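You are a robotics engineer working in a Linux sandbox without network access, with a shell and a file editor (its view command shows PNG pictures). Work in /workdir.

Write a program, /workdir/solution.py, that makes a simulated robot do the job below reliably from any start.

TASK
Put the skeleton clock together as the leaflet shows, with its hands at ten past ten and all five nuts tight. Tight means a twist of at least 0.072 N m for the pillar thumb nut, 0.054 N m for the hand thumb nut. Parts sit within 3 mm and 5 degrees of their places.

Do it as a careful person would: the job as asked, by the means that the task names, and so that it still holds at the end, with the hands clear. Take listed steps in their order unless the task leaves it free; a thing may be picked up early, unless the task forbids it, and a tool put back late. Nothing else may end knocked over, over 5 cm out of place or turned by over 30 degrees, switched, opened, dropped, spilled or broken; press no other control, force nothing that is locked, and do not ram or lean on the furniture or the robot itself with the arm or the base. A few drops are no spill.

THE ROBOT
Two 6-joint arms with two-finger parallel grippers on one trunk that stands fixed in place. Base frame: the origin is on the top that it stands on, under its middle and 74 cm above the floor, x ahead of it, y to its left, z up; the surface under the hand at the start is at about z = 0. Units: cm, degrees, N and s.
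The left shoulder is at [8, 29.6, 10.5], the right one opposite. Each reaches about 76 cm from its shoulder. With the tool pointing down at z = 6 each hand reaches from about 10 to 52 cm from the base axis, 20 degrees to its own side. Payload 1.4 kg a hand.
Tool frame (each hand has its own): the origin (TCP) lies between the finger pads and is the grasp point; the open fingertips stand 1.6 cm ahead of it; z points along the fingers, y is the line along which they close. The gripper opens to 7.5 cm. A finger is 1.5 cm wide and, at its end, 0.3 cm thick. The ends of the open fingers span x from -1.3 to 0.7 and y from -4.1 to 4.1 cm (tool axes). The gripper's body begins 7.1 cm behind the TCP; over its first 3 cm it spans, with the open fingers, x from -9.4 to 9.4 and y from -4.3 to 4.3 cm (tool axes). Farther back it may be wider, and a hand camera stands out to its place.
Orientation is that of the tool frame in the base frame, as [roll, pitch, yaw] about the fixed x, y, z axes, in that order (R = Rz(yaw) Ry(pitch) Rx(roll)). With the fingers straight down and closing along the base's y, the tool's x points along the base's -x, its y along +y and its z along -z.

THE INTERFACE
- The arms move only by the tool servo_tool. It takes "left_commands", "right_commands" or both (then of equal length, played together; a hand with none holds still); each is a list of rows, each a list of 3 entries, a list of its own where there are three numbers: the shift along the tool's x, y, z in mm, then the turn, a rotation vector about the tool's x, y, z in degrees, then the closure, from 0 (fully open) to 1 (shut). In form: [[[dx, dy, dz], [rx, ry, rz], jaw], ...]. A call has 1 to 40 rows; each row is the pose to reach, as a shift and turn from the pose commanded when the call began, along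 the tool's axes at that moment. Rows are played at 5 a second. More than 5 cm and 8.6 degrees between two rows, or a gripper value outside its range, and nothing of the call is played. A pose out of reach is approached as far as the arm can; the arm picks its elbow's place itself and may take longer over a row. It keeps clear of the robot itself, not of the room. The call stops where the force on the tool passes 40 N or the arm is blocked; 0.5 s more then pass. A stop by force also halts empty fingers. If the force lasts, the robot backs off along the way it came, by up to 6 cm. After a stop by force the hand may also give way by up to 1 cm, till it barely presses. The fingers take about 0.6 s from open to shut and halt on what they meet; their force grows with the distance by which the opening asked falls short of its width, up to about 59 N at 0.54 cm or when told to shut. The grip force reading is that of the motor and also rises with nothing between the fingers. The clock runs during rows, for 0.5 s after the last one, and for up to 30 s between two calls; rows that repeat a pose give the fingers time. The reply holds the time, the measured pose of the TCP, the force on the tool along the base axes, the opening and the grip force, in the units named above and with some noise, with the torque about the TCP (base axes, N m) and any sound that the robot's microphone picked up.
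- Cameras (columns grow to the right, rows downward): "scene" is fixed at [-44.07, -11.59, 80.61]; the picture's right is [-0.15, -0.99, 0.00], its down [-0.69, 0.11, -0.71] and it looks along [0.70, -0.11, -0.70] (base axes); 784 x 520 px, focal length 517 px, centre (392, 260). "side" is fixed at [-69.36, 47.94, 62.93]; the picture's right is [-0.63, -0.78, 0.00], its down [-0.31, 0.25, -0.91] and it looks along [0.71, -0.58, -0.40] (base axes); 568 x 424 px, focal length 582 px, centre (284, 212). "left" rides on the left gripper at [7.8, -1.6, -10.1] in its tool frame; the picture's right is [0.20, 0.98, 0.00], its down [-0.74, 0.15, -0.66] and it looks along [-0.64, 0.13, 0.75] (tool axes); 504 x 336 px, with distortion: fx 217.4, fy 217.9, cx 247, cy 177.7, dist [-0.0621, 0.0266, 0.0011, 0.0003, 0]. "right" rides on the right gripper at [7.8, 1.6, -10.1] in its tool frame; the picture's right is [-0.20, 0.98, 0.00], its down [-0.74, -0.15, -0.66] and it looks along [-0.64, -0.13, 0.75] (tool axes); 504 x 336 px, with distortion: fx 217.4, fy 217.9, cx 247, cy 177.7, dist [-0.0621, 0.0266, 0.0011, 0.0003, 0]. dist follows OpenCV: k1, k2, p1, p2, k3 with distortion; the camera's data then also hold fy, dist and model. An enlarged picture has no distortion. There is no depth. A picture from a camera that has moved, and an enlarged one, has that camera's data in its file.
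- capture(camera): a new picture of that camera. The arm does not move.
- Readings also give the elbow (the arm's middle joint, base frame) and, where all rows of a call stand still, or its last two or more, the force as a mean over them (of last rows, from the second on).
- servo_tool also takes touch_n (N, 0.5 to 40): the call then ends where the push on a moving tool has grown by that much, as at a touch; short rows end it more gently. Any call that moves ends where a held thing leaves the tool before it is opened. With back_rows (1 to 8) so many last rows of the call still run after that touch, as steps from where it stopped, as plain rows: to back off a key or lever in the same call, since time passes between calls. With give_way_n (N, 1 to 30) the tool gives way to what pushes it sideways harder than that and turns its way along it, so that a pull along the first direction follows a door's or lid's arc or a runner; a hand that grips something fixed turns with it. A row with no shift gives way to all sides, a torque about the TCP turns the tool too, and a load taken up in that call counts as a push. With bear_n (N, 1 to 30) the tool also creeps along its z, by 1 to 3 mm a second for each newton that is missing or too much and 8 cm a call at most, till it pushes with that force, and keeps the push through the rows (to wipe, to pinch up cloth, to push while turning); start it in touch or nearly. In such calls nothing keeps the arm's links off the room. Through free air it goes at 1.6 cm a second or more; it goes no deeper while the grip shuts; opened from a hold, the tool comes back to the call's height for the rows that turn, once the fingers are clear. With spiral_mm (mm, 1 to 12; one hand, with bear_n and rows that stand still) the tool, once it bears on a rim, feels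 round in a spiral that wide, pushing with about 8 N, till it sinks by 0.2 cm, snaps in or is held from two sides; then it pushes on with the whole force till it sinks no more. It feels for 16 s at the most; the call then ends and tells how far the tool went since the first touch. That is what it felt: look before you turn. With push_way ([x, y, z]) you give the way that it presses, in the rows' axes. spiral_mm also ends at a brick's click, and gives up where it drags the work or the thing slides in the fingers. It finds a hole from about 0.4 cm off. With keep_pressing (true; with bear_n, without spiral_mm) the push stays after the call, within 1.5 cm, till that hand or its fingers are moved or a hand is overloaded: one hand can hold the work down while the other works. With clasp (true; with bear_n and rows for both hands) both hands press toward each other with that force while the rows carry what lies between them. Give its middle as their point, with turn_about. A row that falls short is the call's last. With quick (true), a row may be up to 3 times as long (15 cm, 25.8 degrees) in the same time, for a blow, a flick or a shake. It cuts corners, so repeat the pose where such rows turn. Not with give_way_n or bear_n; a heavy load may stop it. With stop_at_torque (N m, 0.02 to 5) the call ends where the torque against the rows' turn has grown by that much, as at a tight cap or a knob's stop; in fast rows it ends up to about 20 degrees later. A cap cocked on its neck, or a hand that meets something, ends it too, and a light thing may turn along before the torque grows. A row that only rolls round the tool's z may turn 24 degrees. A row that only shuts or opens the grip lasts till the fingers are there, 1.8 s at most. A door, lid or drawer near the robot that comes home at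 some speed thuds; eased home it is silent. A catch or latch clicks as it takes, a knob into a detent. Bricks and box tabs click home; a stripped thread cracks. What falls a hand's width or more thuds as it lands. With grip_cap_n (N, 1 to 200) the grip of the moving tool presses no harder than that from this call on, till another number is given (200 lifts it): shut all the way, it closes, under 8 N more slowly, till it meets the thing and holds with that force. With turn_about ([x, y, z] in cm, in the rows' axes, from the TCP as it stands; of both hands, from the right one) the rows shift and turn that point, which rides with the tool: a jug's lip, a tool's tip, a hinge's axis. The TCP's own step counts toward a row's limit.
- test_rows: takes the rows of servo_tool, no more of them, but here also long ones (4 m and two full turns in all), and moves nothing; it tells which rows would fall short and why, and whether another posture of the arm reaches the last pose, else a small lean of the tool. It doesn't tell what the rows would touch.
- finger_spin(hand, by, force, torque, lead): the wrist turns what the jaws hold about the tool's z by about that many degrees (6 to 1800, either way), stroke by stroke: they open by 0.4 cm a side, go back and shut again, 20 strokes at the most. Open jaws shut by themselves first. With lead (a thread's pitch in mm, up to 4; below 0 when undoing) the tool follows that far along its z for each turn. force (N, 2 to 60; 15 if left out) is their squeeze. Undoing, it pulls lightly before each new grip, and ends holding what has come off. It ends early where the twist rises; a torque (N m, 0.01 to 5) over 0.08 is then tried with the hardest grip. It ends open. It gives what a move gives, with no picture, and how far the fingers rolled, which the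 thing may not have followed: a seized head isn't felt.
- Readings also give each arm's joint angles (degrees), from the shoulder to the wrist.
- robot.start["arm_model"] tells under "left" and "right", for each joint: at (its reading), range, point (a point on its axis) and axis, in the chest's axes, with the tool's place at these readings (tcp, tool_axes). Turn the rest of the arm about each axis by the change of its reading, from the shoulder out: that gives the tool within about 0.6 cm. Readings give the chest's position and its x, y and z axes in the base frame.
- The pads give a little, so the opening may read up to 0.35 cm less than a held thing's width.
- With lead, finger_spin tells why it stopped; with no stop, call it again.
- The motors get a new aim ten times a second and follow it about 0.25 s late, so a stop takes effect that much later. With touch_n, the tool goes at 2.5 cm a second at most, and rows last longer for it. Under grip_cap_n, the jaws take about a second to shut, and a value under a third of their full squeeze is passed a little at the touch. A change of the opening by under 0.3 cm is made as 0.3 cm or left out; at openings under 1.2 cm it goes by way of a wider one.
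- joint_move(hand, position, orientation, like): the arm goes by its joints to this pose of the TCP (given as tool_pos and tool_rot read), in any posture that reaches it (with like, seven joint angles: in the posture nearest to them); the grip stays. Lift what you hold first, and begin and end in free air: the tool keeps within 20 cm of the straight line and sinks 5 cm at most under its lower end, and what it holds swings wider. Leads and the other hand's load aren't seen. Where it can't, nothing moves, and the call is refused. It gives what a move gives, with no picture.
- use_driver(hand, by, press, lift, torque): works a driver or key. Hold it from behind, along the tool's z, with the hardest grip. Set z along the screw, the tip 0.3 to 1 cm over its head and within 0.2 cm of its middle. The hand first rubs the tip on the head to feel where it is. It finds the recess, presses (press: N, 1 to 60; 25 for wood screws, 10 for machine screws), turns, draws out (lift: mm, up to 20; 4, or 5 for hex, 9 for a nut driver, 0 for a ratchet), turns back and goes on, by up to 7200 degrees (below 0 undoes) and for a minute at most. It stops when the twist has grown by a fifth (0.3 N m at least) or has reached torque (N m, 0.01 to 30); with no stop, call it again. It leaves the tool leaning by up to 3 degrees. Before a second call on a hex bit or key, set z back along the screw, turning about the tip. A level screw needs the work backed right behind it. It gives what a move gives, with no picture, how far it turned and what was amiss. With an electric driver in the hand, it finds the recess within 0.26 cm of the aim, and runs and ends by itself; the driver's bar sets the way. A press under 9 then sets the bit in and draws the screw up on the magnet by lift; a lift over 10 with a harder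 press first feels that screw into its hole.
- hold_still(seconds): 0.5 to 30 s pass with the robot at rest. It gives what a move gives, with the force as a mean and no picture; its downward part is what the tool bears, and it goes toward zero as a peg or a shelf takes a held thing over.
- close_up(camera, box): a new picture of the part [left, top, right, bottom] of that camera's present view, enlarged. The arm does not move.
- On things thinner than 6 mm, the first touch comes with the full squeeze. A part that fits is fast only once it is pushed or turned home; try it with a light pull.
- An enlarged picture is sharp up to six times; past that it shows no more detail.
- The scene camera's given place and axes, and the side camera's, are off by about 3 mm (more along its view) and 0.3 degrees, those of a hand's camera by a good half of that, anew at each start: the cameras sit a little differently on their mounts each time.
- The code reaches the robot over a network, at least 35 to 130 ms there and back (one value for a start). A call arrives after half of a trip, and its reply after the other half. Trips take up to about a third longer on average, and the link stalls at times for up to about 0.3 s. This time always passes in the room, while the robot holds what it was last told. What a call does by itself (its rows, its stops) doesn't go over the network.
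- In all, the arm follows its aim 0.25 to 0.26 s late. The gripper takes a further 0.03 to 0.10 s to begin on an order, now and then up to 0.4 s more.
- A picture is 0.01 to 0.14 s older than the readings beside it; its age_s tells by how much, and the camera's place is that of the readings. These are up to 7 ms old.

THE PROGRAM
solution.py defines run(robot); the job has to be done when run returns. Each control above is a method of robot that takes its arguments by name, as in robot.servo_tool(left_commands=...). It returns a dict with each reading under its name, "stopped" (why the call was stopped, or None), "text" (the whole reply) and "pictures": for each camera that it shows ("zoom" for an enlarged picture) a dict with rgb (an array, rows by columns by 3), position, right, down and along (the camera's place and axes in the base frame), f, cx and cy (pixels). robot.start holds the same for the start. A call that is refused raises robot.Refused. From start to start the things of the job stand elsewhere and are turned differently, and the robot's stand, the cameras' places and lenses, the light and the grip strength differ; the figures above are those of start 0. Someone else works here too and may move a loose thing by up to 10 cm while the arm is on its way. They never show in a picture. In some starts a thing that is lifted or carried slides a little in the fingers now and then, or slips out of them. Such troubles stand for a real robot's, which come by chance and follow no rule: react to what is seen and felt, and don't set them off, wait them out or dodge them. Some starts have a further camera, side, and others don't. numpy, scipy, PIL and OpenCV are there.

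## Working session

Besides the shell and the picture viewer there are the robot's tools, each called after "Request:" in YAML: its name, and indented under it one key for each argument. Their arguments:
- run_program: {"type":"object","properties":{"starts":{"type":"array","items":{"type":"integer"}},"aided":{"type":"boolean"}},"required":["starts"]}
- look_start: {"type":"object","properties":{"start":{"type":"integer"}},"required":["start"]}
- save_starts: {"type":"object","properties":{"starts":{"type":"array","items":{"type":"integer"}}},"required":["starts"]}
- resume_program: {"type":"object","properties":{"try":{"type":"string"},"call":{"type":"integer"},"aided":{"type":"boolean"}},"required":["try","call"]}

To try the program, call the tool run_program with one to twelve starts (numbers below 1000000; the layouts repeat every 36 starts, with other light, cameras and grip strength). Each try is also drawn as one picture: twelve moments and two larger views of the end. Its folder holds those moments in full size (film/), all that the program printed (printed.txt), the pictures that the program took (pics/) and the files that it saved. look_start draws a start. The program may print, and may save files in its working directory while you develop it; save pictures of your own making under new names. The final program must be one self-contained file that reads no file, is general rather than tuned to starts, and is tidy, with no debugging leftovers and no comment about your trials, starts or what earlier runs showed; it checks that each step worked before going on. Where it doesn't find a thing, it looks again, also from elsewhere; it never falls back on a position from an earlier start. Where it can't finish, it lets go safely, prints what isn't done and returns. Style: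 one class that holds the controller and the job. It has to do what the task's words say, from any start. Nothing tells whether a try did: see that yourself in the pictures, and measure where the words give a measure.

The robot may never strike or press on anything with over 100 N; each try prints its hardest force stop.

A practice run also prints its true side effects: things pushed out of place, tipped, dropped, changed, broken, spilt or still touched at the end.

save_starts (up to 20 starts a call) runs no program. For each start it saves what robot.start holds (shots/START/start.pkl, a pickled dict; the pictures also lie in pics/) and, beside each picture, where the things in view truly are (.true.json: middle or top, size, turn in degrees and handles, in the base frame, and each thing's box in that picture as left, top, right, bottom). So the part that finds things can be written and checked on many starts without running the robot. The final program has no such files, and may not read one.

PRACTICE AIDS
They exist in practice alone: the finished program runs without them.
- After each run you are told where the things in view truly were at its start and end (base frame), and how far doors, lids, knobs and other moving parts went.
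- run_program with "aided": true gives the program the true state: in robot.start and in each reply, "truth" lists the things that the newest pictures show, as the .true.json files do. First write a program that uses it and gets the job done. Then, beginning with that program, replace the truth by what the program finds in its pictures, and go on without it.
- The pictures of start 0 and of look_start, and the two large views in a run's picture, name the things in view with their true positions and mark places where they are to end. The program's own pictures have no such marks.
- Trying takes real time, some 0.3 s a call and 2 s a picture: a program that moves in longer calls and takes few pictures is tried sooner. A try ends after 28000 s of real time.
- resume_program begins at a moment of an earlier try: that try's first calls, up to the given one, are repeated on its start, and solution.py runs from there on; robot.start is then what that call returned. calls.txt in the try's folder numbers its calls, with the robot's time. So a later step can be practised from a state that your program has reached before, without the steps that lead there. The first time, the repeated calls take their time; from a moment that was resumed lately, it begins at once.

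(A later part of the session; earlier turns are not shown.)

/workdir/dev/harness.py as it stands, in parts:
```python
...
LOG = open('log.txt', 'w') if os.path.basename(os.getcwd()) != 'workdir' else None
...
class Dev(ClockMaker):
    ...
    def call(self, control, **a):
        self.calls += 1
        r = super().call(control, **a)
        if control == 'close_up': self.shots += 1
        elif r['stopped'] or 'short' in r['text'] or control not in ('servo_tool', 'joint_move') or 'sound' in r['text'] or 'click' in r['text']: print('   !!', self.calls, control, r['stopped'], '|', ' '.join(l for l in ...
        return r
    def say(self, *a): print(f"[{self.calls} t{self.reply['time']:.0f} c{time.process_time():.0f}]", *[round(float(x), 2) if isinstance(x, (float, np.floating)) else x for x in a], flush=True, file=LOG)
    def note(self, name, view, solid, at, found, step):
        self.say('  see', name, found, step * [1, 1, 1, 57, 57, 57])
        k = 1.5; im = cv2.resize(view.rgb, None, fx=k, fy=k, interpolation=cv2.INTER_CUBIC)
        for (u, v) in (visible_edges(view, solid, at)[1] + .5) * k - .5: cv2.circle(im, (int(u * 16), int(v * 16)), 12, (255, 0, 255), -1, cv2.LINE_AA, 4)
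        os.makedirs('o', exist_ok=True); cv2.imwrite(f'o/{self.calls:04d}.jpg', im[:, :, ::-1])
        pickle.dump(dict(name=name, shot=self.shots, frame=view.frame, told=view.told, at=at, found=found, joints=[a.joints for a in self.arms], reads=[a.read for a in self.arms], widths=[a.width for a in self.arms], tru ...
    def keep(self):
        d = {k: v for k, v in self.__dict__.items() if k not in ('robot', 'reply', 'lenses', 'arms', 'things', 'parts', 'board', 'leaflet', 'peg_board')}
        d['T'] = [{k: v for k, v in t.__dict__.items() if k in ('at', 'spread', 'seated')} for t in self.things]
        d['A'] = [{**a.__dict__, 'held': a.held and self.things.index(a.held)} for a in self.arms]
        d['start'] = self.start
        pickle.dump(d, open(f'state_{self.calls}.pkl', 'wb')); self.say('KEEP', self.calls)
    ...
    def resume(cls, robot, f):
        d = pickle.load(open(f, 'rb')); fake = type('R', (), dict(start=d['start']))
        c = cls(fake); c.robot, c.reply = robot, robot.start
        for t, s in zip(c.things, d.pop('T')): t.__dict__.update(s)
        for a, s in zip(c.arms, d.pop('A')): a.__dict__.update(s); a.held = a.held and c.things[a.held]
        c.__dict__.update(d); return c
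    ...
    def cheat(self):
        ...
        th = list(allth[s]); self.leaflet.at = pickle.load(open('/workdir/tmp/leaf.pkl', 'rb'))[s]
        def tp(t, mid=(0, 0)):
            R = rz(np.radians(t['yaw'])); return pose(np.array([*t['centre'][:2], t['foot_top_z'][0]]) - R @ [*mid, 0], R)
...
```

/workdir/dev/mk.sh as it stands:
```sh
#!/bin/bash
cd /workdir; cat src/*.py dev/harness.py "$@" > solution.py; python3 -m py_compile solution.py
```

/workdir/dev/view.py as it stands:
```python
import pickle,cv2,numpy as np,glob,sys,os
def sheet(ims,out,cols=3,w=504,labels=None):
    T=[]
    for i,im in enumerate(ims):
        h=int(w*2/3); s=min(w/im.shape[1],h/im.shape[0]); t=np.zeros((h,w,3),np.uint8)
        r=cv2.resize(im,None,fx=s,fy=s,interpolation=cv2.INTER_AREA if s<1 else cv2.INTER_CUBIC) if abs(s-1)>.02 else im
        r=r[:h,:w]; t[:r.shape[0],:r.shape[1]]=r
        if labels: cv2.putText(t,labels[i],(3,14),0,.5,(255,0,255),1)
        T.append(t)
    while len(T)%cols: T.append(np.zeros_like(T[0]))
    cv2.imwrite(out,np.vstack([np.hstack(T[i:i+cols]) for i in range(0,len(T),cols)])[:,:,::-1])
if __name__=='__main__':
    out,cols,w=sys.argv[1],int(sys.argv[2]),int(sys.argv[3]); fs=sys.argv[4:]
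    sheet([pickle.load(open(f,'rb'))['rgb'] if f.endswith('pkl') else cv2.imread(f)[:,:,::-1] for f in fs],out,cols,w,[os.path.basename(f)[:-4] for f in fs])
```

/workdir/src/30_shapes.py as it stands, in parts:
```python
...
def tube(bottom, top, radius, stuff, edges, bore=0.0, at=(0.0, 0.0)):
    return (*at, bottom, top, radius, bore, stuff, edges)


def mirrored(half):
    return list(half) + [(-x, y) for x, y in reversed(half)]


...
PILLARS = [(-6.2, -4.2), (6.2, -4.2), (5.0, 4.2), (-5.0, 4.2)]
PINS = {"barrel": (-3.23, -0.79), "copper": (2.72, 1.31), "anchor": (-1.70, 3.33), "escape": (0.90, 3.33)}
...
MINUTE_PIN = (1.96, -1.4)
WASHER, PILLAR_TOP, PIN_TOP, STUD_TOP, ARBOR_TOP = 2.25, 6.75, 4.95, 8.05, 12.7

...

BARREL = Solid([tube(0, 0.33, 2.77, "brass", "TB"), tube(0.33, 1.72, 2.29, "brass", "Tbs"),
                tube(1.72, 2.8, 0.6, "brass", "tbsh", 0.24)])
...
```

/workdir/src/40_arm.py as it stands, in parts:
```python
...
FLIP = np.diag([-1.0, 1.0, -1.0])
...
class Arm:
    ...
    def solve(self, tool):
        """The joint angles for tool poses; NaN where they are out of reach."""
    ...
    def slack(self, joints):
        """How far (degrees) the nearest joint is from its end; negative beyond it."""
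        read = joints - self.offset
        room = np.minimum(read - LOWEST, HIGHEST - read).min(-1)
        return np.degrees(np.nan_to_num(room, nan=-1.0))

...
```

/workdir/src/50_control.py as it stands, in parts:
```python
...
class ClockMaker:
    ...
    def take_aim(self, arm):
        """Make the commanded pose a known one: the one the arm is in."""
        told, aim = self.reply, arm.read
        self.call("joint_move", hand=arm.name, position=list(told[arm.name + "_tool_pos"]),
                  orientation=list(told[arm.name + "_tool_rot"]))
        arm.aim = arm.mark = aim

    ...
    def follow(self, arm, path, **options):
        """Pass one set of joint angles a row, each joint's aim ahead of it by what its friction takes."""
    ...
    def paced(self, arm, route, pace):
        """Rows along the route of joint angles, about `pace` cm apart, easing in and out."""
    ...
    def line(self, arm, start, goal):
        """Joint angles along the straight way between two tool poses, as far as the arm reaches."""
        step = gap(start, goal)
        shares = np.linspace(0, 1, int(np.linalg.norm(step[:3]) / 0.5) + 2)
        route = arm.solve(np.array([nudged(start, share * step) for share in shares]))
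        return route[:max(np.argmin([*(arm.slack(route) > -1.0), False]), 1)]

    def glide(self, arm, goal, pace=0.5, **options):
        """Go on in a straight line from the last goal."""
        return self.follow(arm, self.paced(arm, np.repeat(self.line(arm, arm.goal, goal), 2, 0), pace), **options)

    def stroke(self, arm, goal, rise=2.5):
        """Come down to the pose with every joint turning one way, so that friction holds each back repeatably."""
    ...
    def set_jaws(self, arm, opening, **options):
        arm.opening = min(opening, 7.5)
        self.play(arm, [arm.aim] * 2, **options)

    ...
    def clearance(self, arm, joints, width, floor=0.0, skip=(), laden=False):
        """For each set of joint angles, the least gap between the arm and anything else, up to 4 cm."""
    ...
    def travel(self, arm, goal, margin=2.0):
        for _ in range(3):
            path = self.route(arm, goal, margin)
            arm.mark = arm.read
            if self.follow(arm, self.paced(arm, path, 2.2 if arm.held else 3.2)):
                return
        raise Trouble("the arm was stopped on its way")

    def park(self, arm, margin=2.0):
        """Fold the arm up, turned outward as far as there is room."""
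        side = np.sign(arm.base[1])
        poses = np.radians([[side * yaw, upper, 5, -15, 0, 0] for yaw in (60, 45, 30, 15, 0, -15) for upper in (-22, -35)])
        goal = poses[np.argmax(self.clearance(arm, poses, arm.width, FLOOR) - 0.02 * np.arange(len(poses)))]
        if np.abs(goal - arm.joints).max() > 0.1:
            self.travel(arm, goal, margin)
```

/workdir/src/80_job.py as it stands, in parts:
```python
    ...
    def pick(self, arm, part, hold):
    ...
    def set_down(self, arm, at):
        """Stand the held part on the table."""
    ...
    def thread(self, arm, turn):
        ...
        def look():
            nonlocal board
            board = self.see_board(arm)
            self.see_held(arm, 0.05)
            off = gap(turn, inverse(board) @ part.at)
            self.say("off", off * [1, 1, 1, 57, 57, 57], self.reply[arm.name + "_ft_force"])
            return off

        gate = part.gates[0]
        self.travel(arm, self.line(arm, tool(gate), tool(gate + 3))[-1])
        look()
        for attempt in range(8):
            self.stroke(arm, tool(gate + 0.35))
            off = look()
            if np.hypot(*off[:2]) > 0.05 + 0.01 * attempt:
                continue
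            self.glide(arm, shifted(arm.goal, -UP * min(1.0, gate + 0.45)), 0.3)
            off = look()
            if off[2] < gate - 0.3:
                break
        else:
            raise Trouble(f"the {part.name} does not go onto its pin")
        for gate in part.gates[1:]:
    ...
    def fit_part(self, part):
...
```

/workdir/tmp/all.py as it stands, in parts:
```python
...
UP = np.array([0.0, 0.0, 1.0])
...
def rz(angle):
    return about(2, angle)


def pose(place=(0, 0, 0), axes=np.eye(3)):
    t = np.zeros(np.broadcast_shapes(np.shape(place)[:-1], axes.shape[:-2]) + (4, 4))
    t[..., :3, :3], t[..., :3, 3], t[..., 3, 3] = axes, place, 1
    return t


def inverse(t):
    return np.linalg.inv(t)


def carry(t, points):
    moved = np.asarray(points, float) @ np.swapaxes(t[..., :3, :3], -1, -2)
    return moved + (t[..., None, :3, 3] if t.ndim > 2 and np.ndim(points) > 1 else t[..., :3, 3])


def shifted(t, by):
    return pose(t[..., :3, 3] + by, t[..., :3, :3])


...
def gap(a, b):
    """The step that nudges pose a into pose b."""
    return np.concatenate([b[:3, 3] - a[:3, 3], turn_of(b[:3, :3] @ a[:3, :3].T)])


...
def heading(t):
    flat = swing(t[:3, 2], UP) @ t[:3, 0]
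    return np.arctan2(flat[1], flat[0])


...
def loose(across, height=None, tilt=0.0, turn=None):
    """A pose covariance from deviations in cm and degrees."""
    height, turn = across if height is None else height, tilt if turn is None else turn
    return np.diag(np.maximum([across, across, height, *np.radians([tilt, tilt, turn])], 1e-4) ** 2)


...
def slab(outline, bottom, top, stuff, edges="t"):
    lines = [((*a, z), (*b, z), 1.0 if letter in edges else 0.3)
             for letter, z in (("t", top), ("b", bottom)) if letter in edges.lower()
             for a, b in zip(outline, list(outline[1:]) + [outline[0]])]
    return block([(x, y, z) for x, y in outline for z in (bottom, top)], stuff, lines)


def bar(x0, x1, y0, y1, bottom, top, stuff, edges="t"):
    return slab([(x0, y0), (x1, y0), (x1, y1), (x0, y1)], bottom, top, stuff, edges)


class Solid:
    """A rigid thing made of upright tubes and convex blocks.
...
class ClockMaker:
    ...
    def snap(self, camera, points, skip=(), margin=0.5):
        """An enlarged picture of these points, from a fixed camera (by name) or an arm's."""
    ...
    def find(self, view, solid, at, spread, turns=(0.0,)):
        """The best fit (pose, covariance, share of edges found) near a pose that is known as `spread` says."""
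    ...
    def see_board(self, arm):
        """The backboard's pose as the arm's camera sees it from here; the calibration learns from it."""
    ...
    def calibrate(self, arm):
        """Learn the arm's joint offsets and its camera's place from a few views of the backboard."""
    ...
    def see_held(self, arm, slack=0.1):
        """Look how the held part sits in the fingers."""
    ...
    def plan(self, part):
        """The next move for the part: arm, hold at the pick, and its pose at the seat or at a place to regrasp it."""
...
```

```bash
cd /workdir && python3 - <<'E'
p='src/30_shapes.py'; s=open(p).read()
a=s.index('WASHER, PILLAR_TOP'); b=s.index('BARREL = ')
s=s[:a]+'''WASHER, PILLAR_TOP, PIN_TOP, STUD_TOP, ARBOR_TOP = 2.6, 7.1, 5.2, 8.3, 12.7

BOARD = Solid(
    [tube(2.45, PILLAR_TOP, 0.42, "brass", "tbs", at=p) for p in PILLARS]
    + [tube(PILLAR_TOP, STUD_TOP - 0.05, 0.21, "steel", "Tbs", at=p) for p in PILLARS]
    + [tube(2.45, WASHER, 0.51, "steel", "t", at=p) for p in [(0, 0), *PINS.values()]]
    + [tube(WASHER, PIN_TOP - 0.05, 0.2, "steel", "Tbs", at=p) for p in PINS.values()]
    + [tube(WASHER, ARBOR_TOP, 0.2, "steel", "Tbs")],
    [slab(mirrored([(6.97, -7.42), (8.92, -5.47), (8.92, 5.47), (6.97, 7.42)]), 0.4, 2.1, "wood", "TB"),
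     slab(mirrored([(7.2, -5.2), (7.2, -2.0), (5.8, 5.4)]), 2.1, 2.45, "brass"),
     bar(-1.71, 1.71, -6.8, -5.77, 2.1, 2.15, "brass")])

'''+s[b:]
open(p,'w').write(s)
p='src/80_job.py'; s=open(p).read()
s=s.replace("> 0.05 + 0.01 * attempt","> 0.08 + 0.01 * attempt")
open(p,'w').write(s)
p='dev/harness.py'; s=open(p).read()
s=s.replace("        def tp(t,","""        if LOG:
            for u in (60, 230, 400):
                for v in (110, 270):
                    for t in self.call('close_up', camera='scene', box=[u, v, u + 260, v + 172]).get('truth', []):
                        if 'nut' in t['name'] and not any(o['name'] == t['name'] and o['centre'] == t['centre'] for o in th): th.append(t)
        def tp(t,""")
open(p,'w').write(s)
E
cat > dev/p1.py <<'E'
@guard
def run(robot):
    c=Dev(robot); c.cheat()
    for a in c.arms: c.take_aim(a)
    for a in c.arms: c.park(a,3)
    for a in c.arms:
        c.calibrate(a); c.say('offset',np.degrees(a.offset),a.shift*[1,1,1,57,57,57]); c.park(a)
    for p in c.parts[:6]:
        c.keep(); c.fit_part(p)
    c.keep()
    part=c.parts[7]; k=min(c.parts[6:9],key=lambda p:np.linalg.norm(p.at[:2,3]-[40,-10])); part.at,k.at=k.at,part.at
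    arm,hold,at,final=c.plan(part); c.say(arm.name,final); c.park(c.arms[1-c.arms.index(arm)]); c.pick(arm,part,hold)
    turn=inverse(c.board.at)@at; board=c.board.at
    def tool(h): return board@shifted(turn,UP*h)@inverse(arm.grasp)
    def look():
        nonlocal board
        board=c.see_board(arm); c.see_held(arm,.05); off=gap(turn,inverse(board)@part.at); c.say('off',off*[1,1,1,57,57,57],c.reply[arm.name+'_ft_force'],np.degrees(arm.read)); return off
    g=part.gates[0]; c.travel(arm,c.line(arm,tool(g),tool(g+3))[-1]); look()
    for i in range(5):
        c.stroke(arm,tool(g+.35))
        if np.hypot(*look()[:2])<.07: break
    c.glide(arm,shifted(arm.goal,-UP*1.0),.3); look(); c.keep()
    for i in range(3):
        c.call('finger_spin',hand=arm.name,by=360,force=10,lead=1.0,torque=.08); c.say(c.reply['text'][:900])
        v=c.snap(arm,carry(board@turn,part.solid.corners),[part],1.5); s=c.find(v,part.solid,board@shifted(turn,UP*.4),loose(.1,.4,2,0)); c.note('nut',v,part.solid,s[0],s[2],gap(board@turn,s[0]))
E
dev/mk.sh dev/p1.py
```

```text
(no output)
```

Request:
run_program:
  starts: [4]
  aided: true

```text
start 4: the program ran to its end; ended at 339 s after 222 calls; force stops 0; side effects: sc nut2 is still touched; picture: runs/019_start4/film.png
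truly, at the start (base frame, cm): clock backboard middle [22.0, 1.1, 6.3], turned -85.0 degrees; mainspring barrel middle [17.6, 23.5, 1.4], turned 2.0 degrees; large clock wheel middle [17.7, 34.1, 1.8], turned 136.0 degrees; copper clock wheel middle [22.8, 15.9, 2.9], turned -172.0 degrees; escape wheel middle [37.6, 7.9, 2.2], turned 157.0 degrees; clock anchor middle [31.4, 44.6, 2.2], turned -6.0 degrees; clock front plate middle [23.8, -19.0, 1.2], turned -105.0 degrees; cannon pinion middle [45.9, 30.6, 1.4], turned -44.0 degrees; minute wheel middle [48.1, 21.0, 0.7], turned -175.0 degrees; hour wheel middle [51.8, 36.9, 1.1], turned -134.0 degrees; clock dial middle [22.1, -37.6, 1.3], turned -99.0 degrees; hour hand middle [51.5, -23.2, 0.4], turned 25.0 degrees; minute hand middle [34.7, -39.8, 0.4], turned 111.0 degrees; pillar thumb nut middle [38.2, 1.0, 0.5], turned 172.0 degrees; pillar thumb nut middle [47.0, -1.6, 0.5], turned -151.0 degrees; pillar thumb nut middle [36.2, -29.4, 0.5], turned -34.0 degrees
truly, at the end (base frame, cm): clock backboard middle [22.0, 1.1, 6.3], turned -85.0 degrees; mainspring barrel middle [20.9, 4.3, 4.0], turned -86.0 degrees; large clock wheel middle [22.0, 1.1, 4.4], turned 16.0 degrees; copper clock wheel middle [23.6, -1.5, 4.5], turned 149.0 degrees; escape wheel middle [25.4, 0.5, 4.8], turned 155.0 degrees; clock anchor middle [25.2, 2.6, 4.8], turned -84.0 degrees; clock front plate middle [22.0, 1.0, 8.3], turned -85.0 degrees; cannon pinion middle [45.9, 30.6, 1.4], turned -44.0 degrees; minute wheel middle [48.1, 21.0, 0.7], turned -175.0 degrees; hour wheel middle [51.8, 36.9, 1.1], turned -134.0 degrees; clock dial middle [22.1, -37.6, 1.3], turned -99.0 degrees; hour hand middle [51.5, -23.2, 0.4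], turned 25.0 degrees; minute hand middle [34.7, -39.8, 0.4], turned 111.0 degrees; pillar thumb nut middle [38.2, 1.0, 0.5], turned 172.0 degrees; pillar thumb nut middle [28.1, 45.0, 4.5], turned -83.0 degrees; pillar thumb nut middle [46.9, -13.6, 0.5], turned -14.0 degrees
FAILED Trouble('the backboard is not where it was') ['run:1267', 'look:1266', 'see_board:940']
```

```bash
cd /workdir && f=$(ls -d runs/* | tail -1)/log.txt; head -14 $f | cut -c1-150; n=$(grep -n KEEP $f | sed -n 7p | cut -d: -f1); tail -n +$n $f | cut -c1-500 | grep -v "^right_\(ft\|mom\|fing\|elb\)\|^left_\|^chest"
```

```text
[6 t0 c1] layout 4 missing ['pillar nut 4', 'hand nut']
[14 t14 c1]   see board 0.74 [-0.65  0.88 -0.73  1.46  4.23 -0.23]
[17 t20 c1]   see board 0.75 [ 0.68  0.59  0.95 -0.19 -0.18 -0.15]
[19 t25 c1]   see board 0.76 [-0.07 -0.03  0.01 -0.26  0.31  0.29]
[21 t28 c1]   see board 0.72 [-0.01  0.25 -0.12  0.33  0.3   0.05]
[21 t28 c2] offset [-1.56  0.9  -0.85 -3.56  1.31  0.15] [ 0.13 -0.12 -0.29  0.03 -0.14  0.04]
[26 t38 c2]   see board 0.77 [-2.2   0.2   0.19  0.26  2.58  3.49]
[29 t42 c2]   see board 0.74 [ 0.15 -0.03  0.03  0.19  0.22 -0.51]
[31 t46 c2]   see board 0.81 [-0.07  0.04 -0.06  0.18  0.34 -0.45]
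[33 t52 c2]   see board 0.79 [-0.21  0.26  0.36  0.5  -0.04  0.77]
[33 t52 c2] offset [-0.99  0.61  0.07 -1.28 -2.04 -1.89] [ 0.06  0.01 -0.15  0.1   0.04 -0.01]
[34 t60 c2] KEEP 34
[34 t60 c3] plan barrel left True [22.34  3.85  2.6 ] 8.0 [-23.72 -28.57  55.4  -32.91   5.21  40.44] [-58.76  11.41  15.7  -34.9   -1.71 -12.03]
[36 t64 c3]   see barrel 0.74 [ 1.63 -0.14  0.11  0.62 -0.   -0.11]
[207 t308 c18] KEEP 207
[207 t308 c19] left False
[209 t313 c20]   see pillar nut 2 0.73 [ 0.95 -0.59 -0.07 -0.45 -0.43 -0.04]
[211 t316 c20]   see pillar nut 2 0.67 [ 0.21 -0.06 -0.23  0.16 -0.45 -0.07]
[211 t316 c20] pick miss [ 0.06  0.1  -0.49]
[213 t320 c20]   see pillar nut 2 0.64 [-0.01  0.   -0.   -0.01 -0.18 -0.01]
[213 t320 c20] pick miss [ 0.04 -0.04  0.23]
[215 t324 c20]   see pillar nut 2 0.66 [ 0.02 -0.02  0.01  0.03 -0.3  -0.03]
[215 t324 c20] pick miss [-0.16  0.04  0.14]
[217 t328 c20]   see pillar nut 2 0.64 [-0.    0.01  0.01 -0.04 -0.13  0.01]
[217 t328 c20] pick miss [-0.02 -0.03  0.04]
[218 t330 c20] width 1.39 31.0
[220 t332 c20]   see held 0.61 [ 0.27 -0.16  0.07  0.58  1.27 -0.05]
[222 t339 c20]   see board 0.0 [0. 0. 0. 0. 0. 0.]
Traceback (most recent call last):
  File "solution.py", line 1198, in run
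    try: f(robot); print('done')
         ~^^^^^^^
  File "solution.py", line 1267, in run
    g=part.gates[0]; c.travel(arm,c.line(arm,tool(g),tool(g+3))[-1]); look()
                                                                      ~~~~^^
  File "solution.py", line 1266, in look
    board=c.see_board(arm); c.see_held(arm,.05); off=gap(turn,inverse(board)@part.at); c.say('off',off*[1,1,1,57,57,57],c.reply[arm.name+'_ft_force'],np.degrees(arm.read)); return off
  File "solution.py", line 940, in see_board
    raise Trouble("the backboard is not where it was")
<run_path>.Trouble: the backboard is not where it was
```

```bash
cd /workdir && python3 dev/view.py tmp/a.png 3 520 runs/019_start4/o/0{209,211,217,220}.jpg $(ls runs/019_start4/o/*.jpg | tail -9 | head -2)
```

```text
(no output)
```

View /workdir/tmp/a.png

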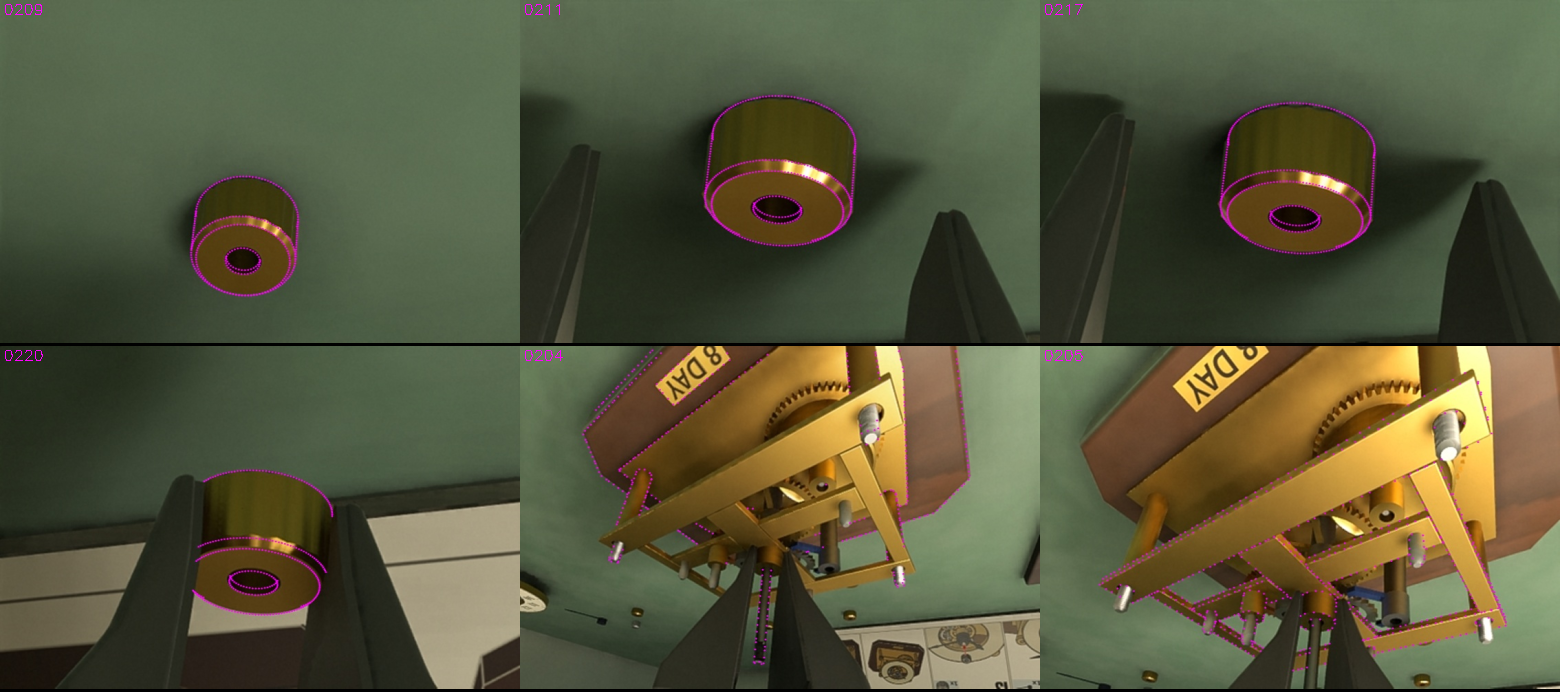

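```bash
cd /workdir && cat > dev/p2.py <<'E'
@guard
def run(robot):
    c=Dev.resume(robot,'/workdir/runs/019_start4/state_207.pkl')
    part=c.parts[6]
    while True:
        arm,hold,at,final=c.plan(part); c.say(arm.name,final,at[:3,3]); c.park(c.arms[1-c.arms.index(arm)]); c.pick(arm,part,hold)
        if final: break
        c.set_down(arm,at)
    turn=inverse(c.board.at)@at; board=c.board.at
    def tool(h): return board@shifted(turn,UP*h)@inverse(arm.grasp)
    def look():
        nonlocal board
        board=c.see_board(arm); c.see_held(arm,.05); off=gap(turn,inverse(board)@part.at); c.say('off',off*[1,1,1,57,57,57],c.reply[arm.name+'_ft_force'],np.degrees(arm.read),arm.grasp[:3,3]); return off
    g=part.gates[0]; c.travel(arm,c.line(arm,tool(g),tool(g+3))[-1]); look()
    for i in range(5):
        c.stroke(arm,tool(g+.35))
        if np.hypot(*look()[:2])<.07: break
    c.glide(arm,shifted(arm.goal,-UP*1.0),.3); look(); c.keep(); arm.held=None
    for i in range(3):
        c.call('finger_spin',hand=arm.name,by=360,force=10,lead=1.0,torque=.08); c.say(np.degrees(arm.read),arm.tool[:3,3],arm.width)
        v=c.snap(arm,carry(board@turn,part.solid.corners),[part],1.5); s=c.find(v,part.solid,board@shifted(turn,UP*.4),loose(.1,.4,2,0)); c.note('nut',v,part.solid,s[0],s[2],gap(board@turn,s[0]))
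E
dev/mk.sh dev/p2.py
```

```text
(no output)
```

Request:
resume_program:
  try: "019_start4"
  call: 207

```text
start 4: the program ran to its end; ended at 479 s after 40 calls; force stops 0; side effects: sc nut1 is still touched; picture: runs/020_start4/film.png
truly, at the start (base frame, cm): clock backboard middle [22.0, 1.1, 6.3], turned -85.0 degrees; mainspring barrel middle [17.6, 23.5, 1.4], turned 2.0 degrees; large clock wheel middle [17.7, 34.1, 1.8], turned 136.0 degrees; copper clock wheel middle [22.8, 15.9, 2.9], turned -172.0 degrees; escape wheel middle [37.6, 7.9, 2.2], turned 157.0 degrees; clock anchor middle [31.4, 44.6, 2.2], turned -6.0 degrees; clock front plate middle [23.8, -19.0, 1.2], turned -105.0 degrees; cannon pinion middle [45.9, 30.6, 1.4], turned -44.0 degrees; minute wheel middle [48.1, 21.0, 0.7], turned -175.0 degrees; hour wheel middle [51.8, 36.9, 1.1], turned -134.0 degrees; clock dial middle [22.1, -37.6, 1.3], turned -99.0 degrees; hour hand middle [51.5, -23.2, 0.4], turned 25.0 degrees; minute hand middle [34.7, -39.8, 0.4], turned 111.0 degrees; pillar thumb nut middle [38.2, 1.0, 0.5], turned 172.0 degrees; pillar thumb nut middle [47.0, -1.6, 0.5], turned -151.0 degrees; pillar thumb nut middle [36.2, -29.4, 0.5], turned -34.0 degrees
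truly, at the end (base frame, cm): clock backboard middle [22.0, 1.2, 6.3], turned -86.0 degrees; mainspring barrel middle [20.9, 4.4, 4.0], turned -86.0 degrees; large clock wheel middle [22.0, 1.2, 4.4], turned 16.0 degrees; copper clock wheel middle [23.5, -1.4, 4.5], turned 149.0 degrees; escape wheel middle [25.4, 0.5, 4.8], turned 154.0 degrees; clock anchor middle [25.2, 2.6, 4.8], turned -85.0 degrees; clock front plate middle [22.0, 1.1, 8.3], turned -85.0 degrees; cannon pinion middle [45.9, 30.6, 1.4], turned -44.0 degrees; minute wheel middle [48.1, 21.0, 0.7], turned -175.0 degrees; hour wheel middle [51.8, 36.9, 1.1], turned -134.0 degrees; clock dial middle [22.1, -37.6, 1.3], turned -99.0 degrees; hour hand middle [51.5, -23.2, 0.4], turned 25.0 degrees; minute hand middle [34.7, -39.8, 0.4], turned 111.0 degrees; pillar thumb nut middle [17.3, 7.0, 8.2], turned -61.0 degrees; pillar thumb nut middle [47.0, -1.6, 0.5], turned -151.0 degrees; pillar thumb nut middle [46.9, -13.6, 0.5], turned -14.0 degrees
done
```

```bash
cd /workdir && f=$(ls -d runs/* | tail -1)/log.txt; grep -v "see board" $f | cut -c1-600
```

```text
[207 t308 c1] left True [18.58  6.56  7.37]
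[209 t312 c1]   see pillar nut 1 0.73 [ 0.95 -0.71  0.13  0.03 -0.75  0.03]
[211 t316 c2]   see pillar nut 1 0.57 [ 0.1  -0.07 -0.14  0.11 -0.41 -0.03]
[211 t316 c2] pick miss [-0.13  0.05 -0.26]
[213 t320 c2]   see pillar nut 1 0.59 [ 0.08 -0.   -0.11  0.38 -0.22  0.06]
[213 t320 c2] pick miss [-0.08  0.13  0.27]
[215 t323 c2]   see pillar nut 1 0.58 [ 0.02  0.02 -0.    0.3  -0.31  0.05]
[215 t323 c2] pick miss [-0.05  0.03  0.17]
[217 t327 c2]   see pillar nut 1 0.58 [-0.02 -0.02  0.07  0.28 -0.49  0.  ]
[217 t327 c2] pick miss [-0.03 -0.1   0.06]
[218 t329 c2] width 1.45 30.1
[220 t332 c2]   see held 0.55 [ 0.07  0.02 -0.06  0.65 -1.32 -0.01]
[223 t338 c3]   see held 0.54 [-0.01 -0.   -0.01 -0.23  0.49  0.01]
[223 t338 c3] off [ 0.39  0.4   3.93 -0.1  -1.34  0.82] [-0.7, 2.8, -1.4] [-61.33   9.43   2.9   -7.97  -1.29  -7.82] [ 0.04 -0.02  1.73]
[226 t341 c3]   see held 0.51 [-0.01  0.    0.01 -0.02  0.47  0.02]
[226 t341 c3] off [-0.19 -0.28  1.09 -0.64  0.07 -0.21] [0.5, 0.2, 1.1] [-62.1    9.41   9.83 -13.58  -0.62  -7.72] [ 0.04 -0.03  1.72]
[229 t345 c3]   see held 0.54 [-0.    0.    0.01  0.    0.33  0.02]
[229 t345 c3] off [-0.02 -0.11  1.12 -0.53  0.39 -0.05] [-0.8, 0.3, 1.1] [-62.25   9.97   9.11 -13.31  -0.09  -7.44] [ 0.04 -0.03  1.71]
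[232 t349 c3]   see held 0.57 [ 0.   -0.   -0.01 -0.29  0.27  0.01]
[232 t349 c3] off [-0.01  0.08  1.23 -0.48 -0.38  0.16] [-0.4, -0.9, 1.0] [-62.     9.49   9.26 -13.59   0.03  -7.5 ] [ 0.04 -0.03  1.73]
[235 t353 c3]   see held 0.56 [ 0.   -0.    0.    0.06  0.07  0.  ]
[235 t353 c3] off [-0.07  0.03  1.26  0.12 -0.02 -0.16] [-0.1, 0.5, 1.7] [-62.51   9.31   9.37 -13.5    0.79  -7.31] [ 0.04 -0.03  1.73]
[238 t356 c3]   see held 0.54 [-0.    0.   -0.    0.01  0.06  0.  ]
[238 t356 c3] off [-0.07 -0.04  1.17 -0.11  0.08  0.08] [-0.2, -0.3, 1.2] [-62.54   9.45   9.45 -13.55   0.65  -7.07] [ 0.04 -0.03  1.73]
[241 t359 c4]   see held 0.51 [-0.03  0.02 -0.01 -0.4  -0.24 -0.02]
[241 t359 c4] off [-0.08 -0.05  0.61  0.12 -0.13  0.29] [0.1, -0.2, 8.0] [-62.57   9.84  10.32 -14.72   0.74  -6.76] [ 0.07 -0.05  1.74]
[241 t359 c4] KEEP 241
   !! 242 finger_spin None | time: 428.6 fingers rolled: 360.0 strokes: 6
[242 t429 c4] [-64.59   8.9   12.88 -16.01   0.5  -19.91] [18.51  6.84  9.14] 7.51
[243 t429 c4]   see nut 0.61 [-0.17  0.18  0.74 -4.03 -0.12  0.  ]
   !! 244 finger_spin the grip shut on nothing | time: 476.4 fingers rolled: 60.0 strokes: 1 stopped: the grip shut on nothing
[244 t476 c4] [-56.62   0.5   22.37 -18.58  -0.38  77.46] [16.43  5.67  8.76] 0.0
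[245 t476 c4]   see nut 0.0 [ 0.  -0.   0.4  0.   0.   0. ]
   !! 246 finger_spin the jaws are shut, and hold nothing | time: 478.6 fingers rolled: 0.0 strokes: 0 stopped: the jaws are shut, and hold nothing
[246 t479 c4] [-56.62   0.5   22.37 -18.58  -0.38  77.46] [16.43  5.67  8.76] 0.0
[247 t479 c4]   see nut 0.0 [ 0.  -0.   0.4  0.   0.   0. ]
```

```bash
cd /workdir && head -3 runs/020_start4/calls.txt && tail -8 runs/020_start4/calls.txt && cat > dev/p2.py <<'E'
@guard
def run(robot):
    c=Dev.resume(robot,'/workdir/runs/020_start4/state_241.pkl')
    part=c.parts[6]; arm=c.arms[0]; arm.held=None; board=c.see_board(arm); seat=board@part.seat; axis=seat[:3,3]
    def about_stud(T,a): return pose(axis,rz(a))@pose(-axis)@T
    T0=arm.goal.copy(); A=np.radians(np.arange(-180,181,10)); J=arm.solve(np.array([about_stud(shifted(T0,-UP*.2),a) for a in A]))
    c.say('slack',arm.slack(J).round(),c.clearance(arm,np.nan_to_num(J),3,skip=[part]).round(1))
    def roll(a0,a1,T,pace=1.5,dz=0,**o):
        route=arm.solve(np.array([shifted(about_stud(T,a),UP*dz*s) for a,s in zip(np.linspace(a0,a1,20),np.linspace(0,1,20))])); arm.mark=arm.read
        c.follow(arm,c.paced(arm,route,pace),**o); c.say('  roll',round(np.degrees(a1)),'lag',np.degrees(arm.aim-arm.read),'err',arm.tool[:3,3]-arm.goal[:3,3],c.reply['left_ft_force'],c.reply['left_moment'],arm.width,c.reply['left_finger_force'])
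    def nut():
        b=c.see_board(arm); v=c.snap(arm,carry(b@part.seat,part.solid.corners),[part],1.0); s=c.find(v,part.solid,shifted(b@part.seat,UP*.3),loose(.02,.14,.3,0)); c.note('nut',v,part.solid,s[0],s[2],gap(b@part.seat,s[0]))
    roll(0,np.radians(-60),T0,dz=-.05); nut()
    T=shifted(T0,-UP*.15)
    for i in range(11):
        c.set_jaws(arm,3.0); roll(np.radians(-60),np.radians(60),T,3.0); nut()
        c.set_jaws(arm,0.0,grip_cap_n=8); roll(np.radians(60),0,T,2.0); roll(0,np.radians(-60),T,2.0)
    c.keep()
E
dev/mk.sh dev/p2.py
```

```text
1 0.1 s close_up
2 0.1 s close_up
3 0.2 s close_up
240 358.7 s close_up
241 358.9 s close_up
242 428.6 s finger_spin
243 428.9 s close_up
244 476.4 s finger_spin
245 476.5 s close_up
246 478.6 s finger_spin
247 478.6 s close_up
```

Request:
resume_program:
  try: "020_start4"
  call: 241

```text
start 4: the program ran to its end; ended at 551 s after 81 calls; force stops 0; side effects: sc nut1 is still touched; picture: runs/021_start4/film.png
truly, at the start (base frame, cm): clock backboard middle [22.0, 1.1, 6.3], turned -85.0 degrees; mainspring barrel middle [17.6, 23.5, 1.4], turned 2.0 degrees; large clock wheel middle [17.7, 34.1, 1.8], turned 136.0 degrees; copper clock wheel middle [22.8, 15.9, 2.9], turned -172.0 degrees; escape wheel middle [37.6, 7.9, 2.2], turned 157.0 degrees; clock anchor middle [31.4, 44.6, 2.2], turned -6.0 degrees; clock front plate middle [23.8, -19.0, 1.2], turned -105.0 degrees; cannon pinion middle [45.9, 30.6, 1.4], turned -44.0 degrees; minute wheel middle [48.1, 21.0, 0.7], turned -175.0 degrees; hour wheel middle [51.8, 36.9, 1.1], turned -134.0 degrees; clock dial middle [22.1, -37.6, 1.3], turned -99.0 degrees; hour hand middle [51.5, -23.2, 0.4], turned 25.0 degrees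; minute hand middle [34.7, -39.8, 0.4], turned 111.0 degrees; pillar thumb nut middle [38.2, 1.0, 0.5], turned 172.0 degrees; pillar thumb nut middle [47.0, -1.6, 0.5], turned -151.0 degrees; pillar thumb nut middle [36.2, -29.4, 0.5], turned -34.0 degrees
truly, at the end (base frame, cm): clock backboard middle [22.0, 1.1, 6.3], turned -85.0 degrees; mainspring barrel middle [20.9, 4.3, 4.0], turned -86.0 degrees; large clock wheel middle [22.0, 1.1, 4.4], turned 16.0 degrees; copper clock wheel middle [23.6, -1.5, 4.5], turned 149.0 degrees; escape wheel middle [25.4, 0.5, 4.8], turned 155.0 degrees; clock anchor middle [25.2, 2.6, 4.8], turned -84.0 degrees; clock front plate middle [22.0, 1.0, 8.3], turned -85.0 degrees; cannon pinion middle [45.9, 30.6, 1.4], turned -44.0 degrees; minute wheel middle [48.1, 21.0, 0.7], turned -175.0 degrees; hour wheel middle [51.8, 36.9, 1.1], turned -134.0 degrees; clock dial middle [22.1, -37.6, 1.3], turned -99.0 degrees; hour hand middle [51.5, -23.2, 0.4], turned 25.0 degrees; minute hand middle [34.7, -39.8, 0.4], turned 111.0 degrees; pillar thumb nut middle [17.3, 6.9, 8.0], turned -138.0 degrees; pillar thumb nut middle [47.0, -1.6, 0.5], turned -151.0 degrees; pillar thumb nut middle [36.2, -29.4, 0.5], turned -34.0 degrees
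done
```

```bash
cd /workdir && f=$(ls -d runs/* | tail -1)/log.txt; grep -v "see board" $f | cut -c1-400
```

```text
[242 t359 c1] slack [-51. -64. -52. -40. -28. -16.  -5.   6.  17.  17.  17.  16.  16.  15.  15.  14.  13.  13.  13.  12.  12.  12.  12.  12.  12.  13.  13.  13.  14.  14.  14.   6.  -5. -16. -27. -39. -51.] [ 0.2  0.3  0.3  0.3  0.3  0.3  0.3  0.3  0.3  0.3  0.3  0.3  0.3  0.3  0.3  0.3  0.3  0.3  0.   0.4  0.2  0.2 -0.1  0.2  0.2  0.2  0.2  0.2  0.2  0.2  0.2  0.2  0.2  0.2  0.2  0.2  0.2]
[243 t364 c1]   roll -60 lag [-0.21 -0.42  1.11 -0.68  0.81 -0.83] err [-0.02 -0.18  0.45] [0.0, -2.1, 3.7] [0.0, 0.05, 0.08] 1.39 31.9
[245 t364 c1]   see nut 0.49 [ 0.01 -0.01  0.5   0.05  0.13 -0.  ]
[247 t371 c1]   roll 60 lag [ 0.14 -1.26  0.67 -0.28 -0.46  0.73] err [ 0.01 -0.14 -0.09] [1.5, -1.4, -0.2] [0.03, 0.0, -0.08] 2.99 0.0
[249 t371 c1]   see nut 0.59 [ 0.   -0.02  0.53 -0.04  0.08  0.  ]
[251 t377 c1]   roll 0 lag [-0.38 -1.18  0.9  -0.34  1.3  -0.64] err [-0.03 -0.23  0.  ] [-0.5, -2.7, 0.0] [-0.01, -0.01, 0.05] 1.54 7.4
[252 t382 c1]   roll -60 lag [-0.15 -0.86  0.71  0.02  0.98 -1.03] err [-0.07 -0.29  0.06] [0.4, -2.5, 1.5] [0.01, 0.01, 0.05] 1.54 8.2
[254 t388 c1]   roll 60 lag [ 0.22 -1.15  0.84 -0.4  -0.65  0.84] err [ 0.05 -0.14  0.02] [1.3, -1.9, 0.7] [0.0, 0.03, -0.04] 3.04 0.1
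[256 t388 c1]   see nut 0.58 [-0.    0.02  0.51 -0.    0.07 -0.  ]
[258 t394 c1]   roll 0 lag [-0.26 -1.1   1.05 -0.23  1.12 -0.76] err [ 0.01 -0.34  0.09] [0.8, -3.2, 1.0] [0.03, 0.04, 0.03] 1.45 4.8
[259 t398 c1]   roll -60 lag [-0.04 -0.8   0.77  0.11  1.06 -0.93] err [-0.11 -0.39  0.11] [-1.2, -3.6, 0.5] [0.01, 0.03, 0.05] 1.48 5.9
[261 t405 c1]   roll 60 lag [ 0.34 -1.09  0.81 -0.48 -0.6   0.73] err [-0.04 -0.14  0.04] [1.2, -2.0, 1.3] [0.06, -0.02, -0.03] 2.96 0.1
[263 t405 c1]   see nut 0.55 [-0.    0.    0.47  0.02  0.06 -0.  ]
[265 t411 c1]   roll 0 lag [-0.19 -1.26  1.06 -0.67  1.01 -0.74] err [-0.07 -0.19  0.06] [1.2, -2.6, 0.1] [-0.01, 0.1, 0.06] 1.54 8.9
[266 t415 c1]   roll -60 lag [-0.22 -0.98  0.94 -0.32  0.83 -0.68] err [ 0.01 -0.24  0.13] [0.2, -2.4, 0.7] [0.04, 0.03, 0.01] 1.54 8.5
[268 t422 c2]   roll 60 lag [ 0.24 -0.85  0.66 -0.48 -0.41  0.72] err [-0.08 -0.1   0.1 ] [1.2, -1.5, 0.3] [0.05, 0.0, -0.04] 3.04 0.0
[270 t422 c2]   see nut 0.58 [-0.02 -0.01  0.46  0.    0.03  0.  ]
[272 t428 c2]   roll 0 lag [-0.36 -0.71  0.74 -0.18  1.07 -0.77] err [ 0.01 -0.21  0.14] [0.8, -2.6, 2.1] [0.01, 0.0, 0.03] 1.45 6.3
[273 t432 c2]   roll -60 lag [-0.15 -0.64  0.8  -0.15  0.83 -0.84] err [-0.03 -0.26  0.21] [0.1, -3.0, 1.0] [-0.03, 0.0, 0.01] 1.45 6.5
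[275 t439 c2]   roll 60 lag [ 0.25 -1.23  0.81 -0.45 -0.54  0.91] err [-0.01 -0.13 -0.02] [1.0, -2.1, 0.3] [0.02, 0.01, -0.02] 2.96 0.0
[277 t439 c2]   see nut 0.57 [ 0.   -0.03  0.41 -0.05  0.04 -0.  ]
[279 t445 c2]   roll 0 lag [-0.16 -1.09  0.95 -0.55  0.72 -1.19] err [-0.04 -0.16  0.09] [0.1, -2.9, 0.4] [-0.01, 0.03, 0.05] 1.54 9.4
[280 t449 c2]   roll -60 lag [-0.2  -0.72  0.74 -0.12  0.78 -1.1 ] err [-0.02 -0.21  0.15] [0.4, -1.5, 1.6] [0.03, 0.04, 0.04] 1.54 9.5
[282 t456 c2]   roll 60 lag [ 0.32 -1.15  0.85 -0.47 -0.62  0.83] err [-0.01 -0.14  0.03] [1.6, -2.2, 0.4] [0.03, -0.03, -0.05] 3.04 0.0
[284 t456 c2]   see nut 0.6 [0.01 0.02 0.38 0.04 0.02 0.  ]
[286 t462 c2]   roll 0 lag [-0.27 -1.04  1.04 -0.41  1.   -0.87] err [ 0.   -0.26  0.13] [1.4, -1.8, 1.7] [-0.01, 0.03, 0.04] 1.45 6.6
[287 t466 c2]   roll -60 lag [-0.09 -0.63  0.72  0.05  0.74 -1.01] err [-0.02 -0.3   0.18] [-0.2, -2.8, 1.9] [-0.02, 0.01, 0.03] 1.45 6.7
[289 t472 c2]   roll 60 lag [ 0.46 -1.19  0.98 -0.55 -0.78  0.78] err [-0.02 -0.18  0.06] [1.8, -2.0, 0.7] [0.04, 0.01, 0.0] 2.96 0.0
[291 t472 c2]   see nut 0.58 [-0.    0.01  0.36 -0.1   0.07  0.  ]
[293 t479 c2]   roll 0 lag [-0.28 -0.93  0.9  -0.46  0.98 -0.96] err [-0.03 -0.18  0.13] [-0.3, -1.7, 0.3] [-0.02, -0.02, 0.0] 1.54 9.2
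[294 t483 c2]   roll -60 lag [-0.3  -0.86  0.98 -0.35  0.83 -0.71] err [ 0.04 -0.23  0.19] [-0.4, -3.3, 0.7] [0.06, 0.03, 0.04] 1.54 9.6
[296 t489 c2]   roll 60 lag [ 0.19 -1.28  1.06 -0.67 -0.51  0.77] err [ 0.02 -0.15  0.07] [1.4, -2.5, -0.1] [0.02, 0.0, -0.03] 3.02 0.1
[298 t489 c3]   see nut 0.55 [-0.    0.    0.26  0.05 -0.17  0.  ]
[300 t496 c3]   roll 0 lag [-0.24 -0.74  0.78 -0.    0.91 -0.8 ] err [ 0.04 -0.3   0.13] [-0.2, -1.8, 0.7] [-0.03, 0.01, 0.07] 1.45 6.2
[301 t500 c3]   roll -60 lag [-0.21 -0.7   0.9  -0.05  1.07 -0.99] err [-0.05 -0.34  0.2 ] [-0.3, -2.9, 1.7] [-0.02, 0.01, 0.05] 1.45 6.5
[303 t506 c3]   roll 60 lag [ 0.3  -1.02  0.68 -0.46 -0.74  0.75] err [-0.02 -0.07  0.01] [1.6, -2.2, 0.1] [0.06, 0.0, -0.04] 2.96 0.0
[305 t506 c3]   see nut 0.55 [ 0.   -0.02  0.27 -0.01  0.01  0.  ]
[307 t513 c3]   roll 0 lag [-0.17 -1.04  0.77 -0.37  0.72 -0.87] err [-0.01 -0.15  0.03] [-0.5, -2.9, 1.4] [0.03, 0.03, -0.01] 1.54 9.5
[308 t517 c3]   roll -60 lag [-0.27 -1.27  1.24 -0.54  0.79 -0.95] err [ 0.04 -0.25  0.13] [-1.0, -2.3, 0.8] [0.01, -0.04, 0.04] 1.54 9.7
[310 t523 c3]   roll 60 lag [ 0.45 -1.17  0.76 -0.37 -0.75  0.7 ] err [-0.04 -0.16 -0.03] [1.0, -3.2, 0.1] [0.02, -0.03, -0.02] 3.02 0.1
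[312 t523 c3]   see nut 0.58 [-0.    0.03  0.25  0.    0.01  0.  ]
[314 t530 c3]   roll 0 lag [-0.29 -1.03  0.99 -0.42  1.02 -0.75] err [ 0.   -0.23  0.11] [1.5, -2.4, 0.5] [-0.01, 0.05, 0.08] 1.45 5.5
[315 t534 c3]   roll -60 lag [-0.31 -1.    1.06 -0.33  1.05 -0.6 ] err [ 0.   -0.3   0.15] [0.7, -3.3, 0.4] [0.0, 0.02, 0.04] 1.45 5.5
[317 t540 c3]   roll 60 lag [ 0.11 -0.85  0.62 -0.41 -0.51  1.04] err [ 0.   -0.04  0.07] [0.7, -1.9, 0.9] [0.04, -0.04, 0.01] 2.96 0.0
[319 t540 c3]   see nut 0.55 [ 0.01  0.01  0.19 -0.07 -0.08  0.  ]
[321 t547 c3]   roll 0 lag [-0.22 -0.91  0.77 -0.39  0.81 -0.92] err [-0.02 -0.14  0.09] [0.2, -2.6, 0.6] [0.01, 0.03, 0.06] 1.54 9.0
[322 t551 c3]   roll -60 lag [-0.31 -0.88  0.89 -0.32  0.73 -0.6 ] err [ 0.07 -0.19  0.15] [-0.2, -2.2, 0.5] [-0.03, -0.01, 0.05] 1.54 9.3
[322 t551 c3] KEEP 322
```

```bash
cd /workdir && python3 - <<'E'
s=open('dev/p2.py').read()
a=s.index("    roll(0,np.radians(-60),T0")
s=s[:a]+'''    R=np.radians; roll(0,R(-100),T0,2.5,dz=-.05)
    T=shifted(T0,-UP*.3)
    for i in range(10):
        c.set_jaws(arm,3.0); roll(R(-100),R(120),T,3.8)
        if i>6: nut()
        c.set_jaws(arm,0.0,grip_cap_n=6); roll(R(120),R(-100),T,3.5)
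    c.set_jaws(arm,3.0); roll(R(-100),R(20),T,3.8); roll(R(20),0,T,2); nut(); c.keep()
    c.set_jaws(arm,0.0,grip_cap_n=40); a=0
    for d in (1,1,1,1,1,1,2,2,2,3,3,4,4,5,5):
        roll(R(a),R(a-d),T,2); a-=d
    c.set_jaws(arm,3.0); nut()
'''
s=s.replace("c.say('slack'","0 and c.say('slack'").replace("np.degrees(arm.aim-arm.read),'err',arm.tool[:3,3]-arm.goal[:3,3]","np.degrees(arm.aim-arm.read)[5],'yaw',np.degrees(heading(arm.tool@pose(axes=FLIP))),arm.tool[:3,3]-arm.goal[:3,3]")
open('dev/p2.py','w').write(s)
E
dev/mk.sh dev/p2.py
```

```text
(no output)
```

Request:
resume_program:
  try: "020_start4"
  call: 241

```text
start 4: the program ran to its end; ended at 573 s after 72 calls; force stops 0; side effects: none; picture: runs/022_start4/film.png
truly, at the start (base frame, cm): clock backboard middle [22.0, 1.1, 6.3], turned -85.0 degrees; mainspring barrel middle [17.6, 23.5, 1.4], turned 2.0 degrees; large clock wheel middle [17.7, 34.1, 1.8], turned 136.0 degrees; copper clock wheel middle [22.8, 15.9, 2.9], turned -172.0 degrees; escape wheel middle [37.6, 7.9, 2.2], turned 157.0 degrees; clock anchor middle [31.4, 44.6, 2.2], turned -6.0 degrees; clock front plate middle [23.8, -19.0, 1.2], turned -105.0 degrees; cannon pinion middle [45.9, 30.6, 1.4], turned -44.0 degrees; minute wheel middle [48.1, 21.0, 0.7], turned -175.0 degrees; hour wheel middle [51.8, 36.9, 1.1], turned -134.0 degrees; clock dial middle [22.1, -37.6, 1.3], turned -99.0 degrees; hour hand middle [51.5, -23.2, 0.4], turned 25.0 degrees; minute hand middle [34.7, -39.8, 0.4], turned 111.0 degrees; pillar thumb nut middle [38.2, 1.0, 0.5], turned 172.0 degrees; pillar thumb nut middle [47.0, -1.6, 0.5], turned -151.0 degrees; pillar thumb nut middle [36.2, -29.4, 0.5], turned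 -34.0 degrees
truly, at the end (base frame, cm): clock backboard middle [22.0, 1.1, 6.3], turned -85.0 degrees; mainspring barrel middle [20.9, 4.3, 4.0], turned -86.0 degrees; large clock wheel middle [22.0, 1.1, 4.4], turned 16.0 degrees; copper clock wheel middle [23.6, -1.5, 4.5], turned 149.0 degrees; escape wheel middle [25.4, 0.5, 4.8], turned 155.0 degrees; clock anchor middle [25.2, 2.6, 4.8], turned -84.0 degrees; clock front plate middle [22.0, 1.0, 8.3], turned -85.0 degrees; cannon pinion middle [45.9, 30.6, 1.4], turned -44.0 degrees; minute wheel middle [48.1, 21.0, 0.7], turned -175.0 degrees; hour wheel middle [51.8, 36.9, 1.1], turned -134.0 degrees; clock dial middle [22.1, -37.6, 1.3], turned -99.0 degrees; hour hand middle [51.5, -23.2, 0.4], turned 25.0 degrees; minute hand middle [34.7, -39.8, 0.4], turned 111.0 degrees; pillar thumb nut middle [17.3, 6.9, 7.8], turned 68.0 degrees; pillar thumb nut middle [47.0, -1.6, 0.5], turned -151.0 degrees; pillar thumb nut middle [46.9, -13.6, 0.5], turned -14.0 degrees
done
```

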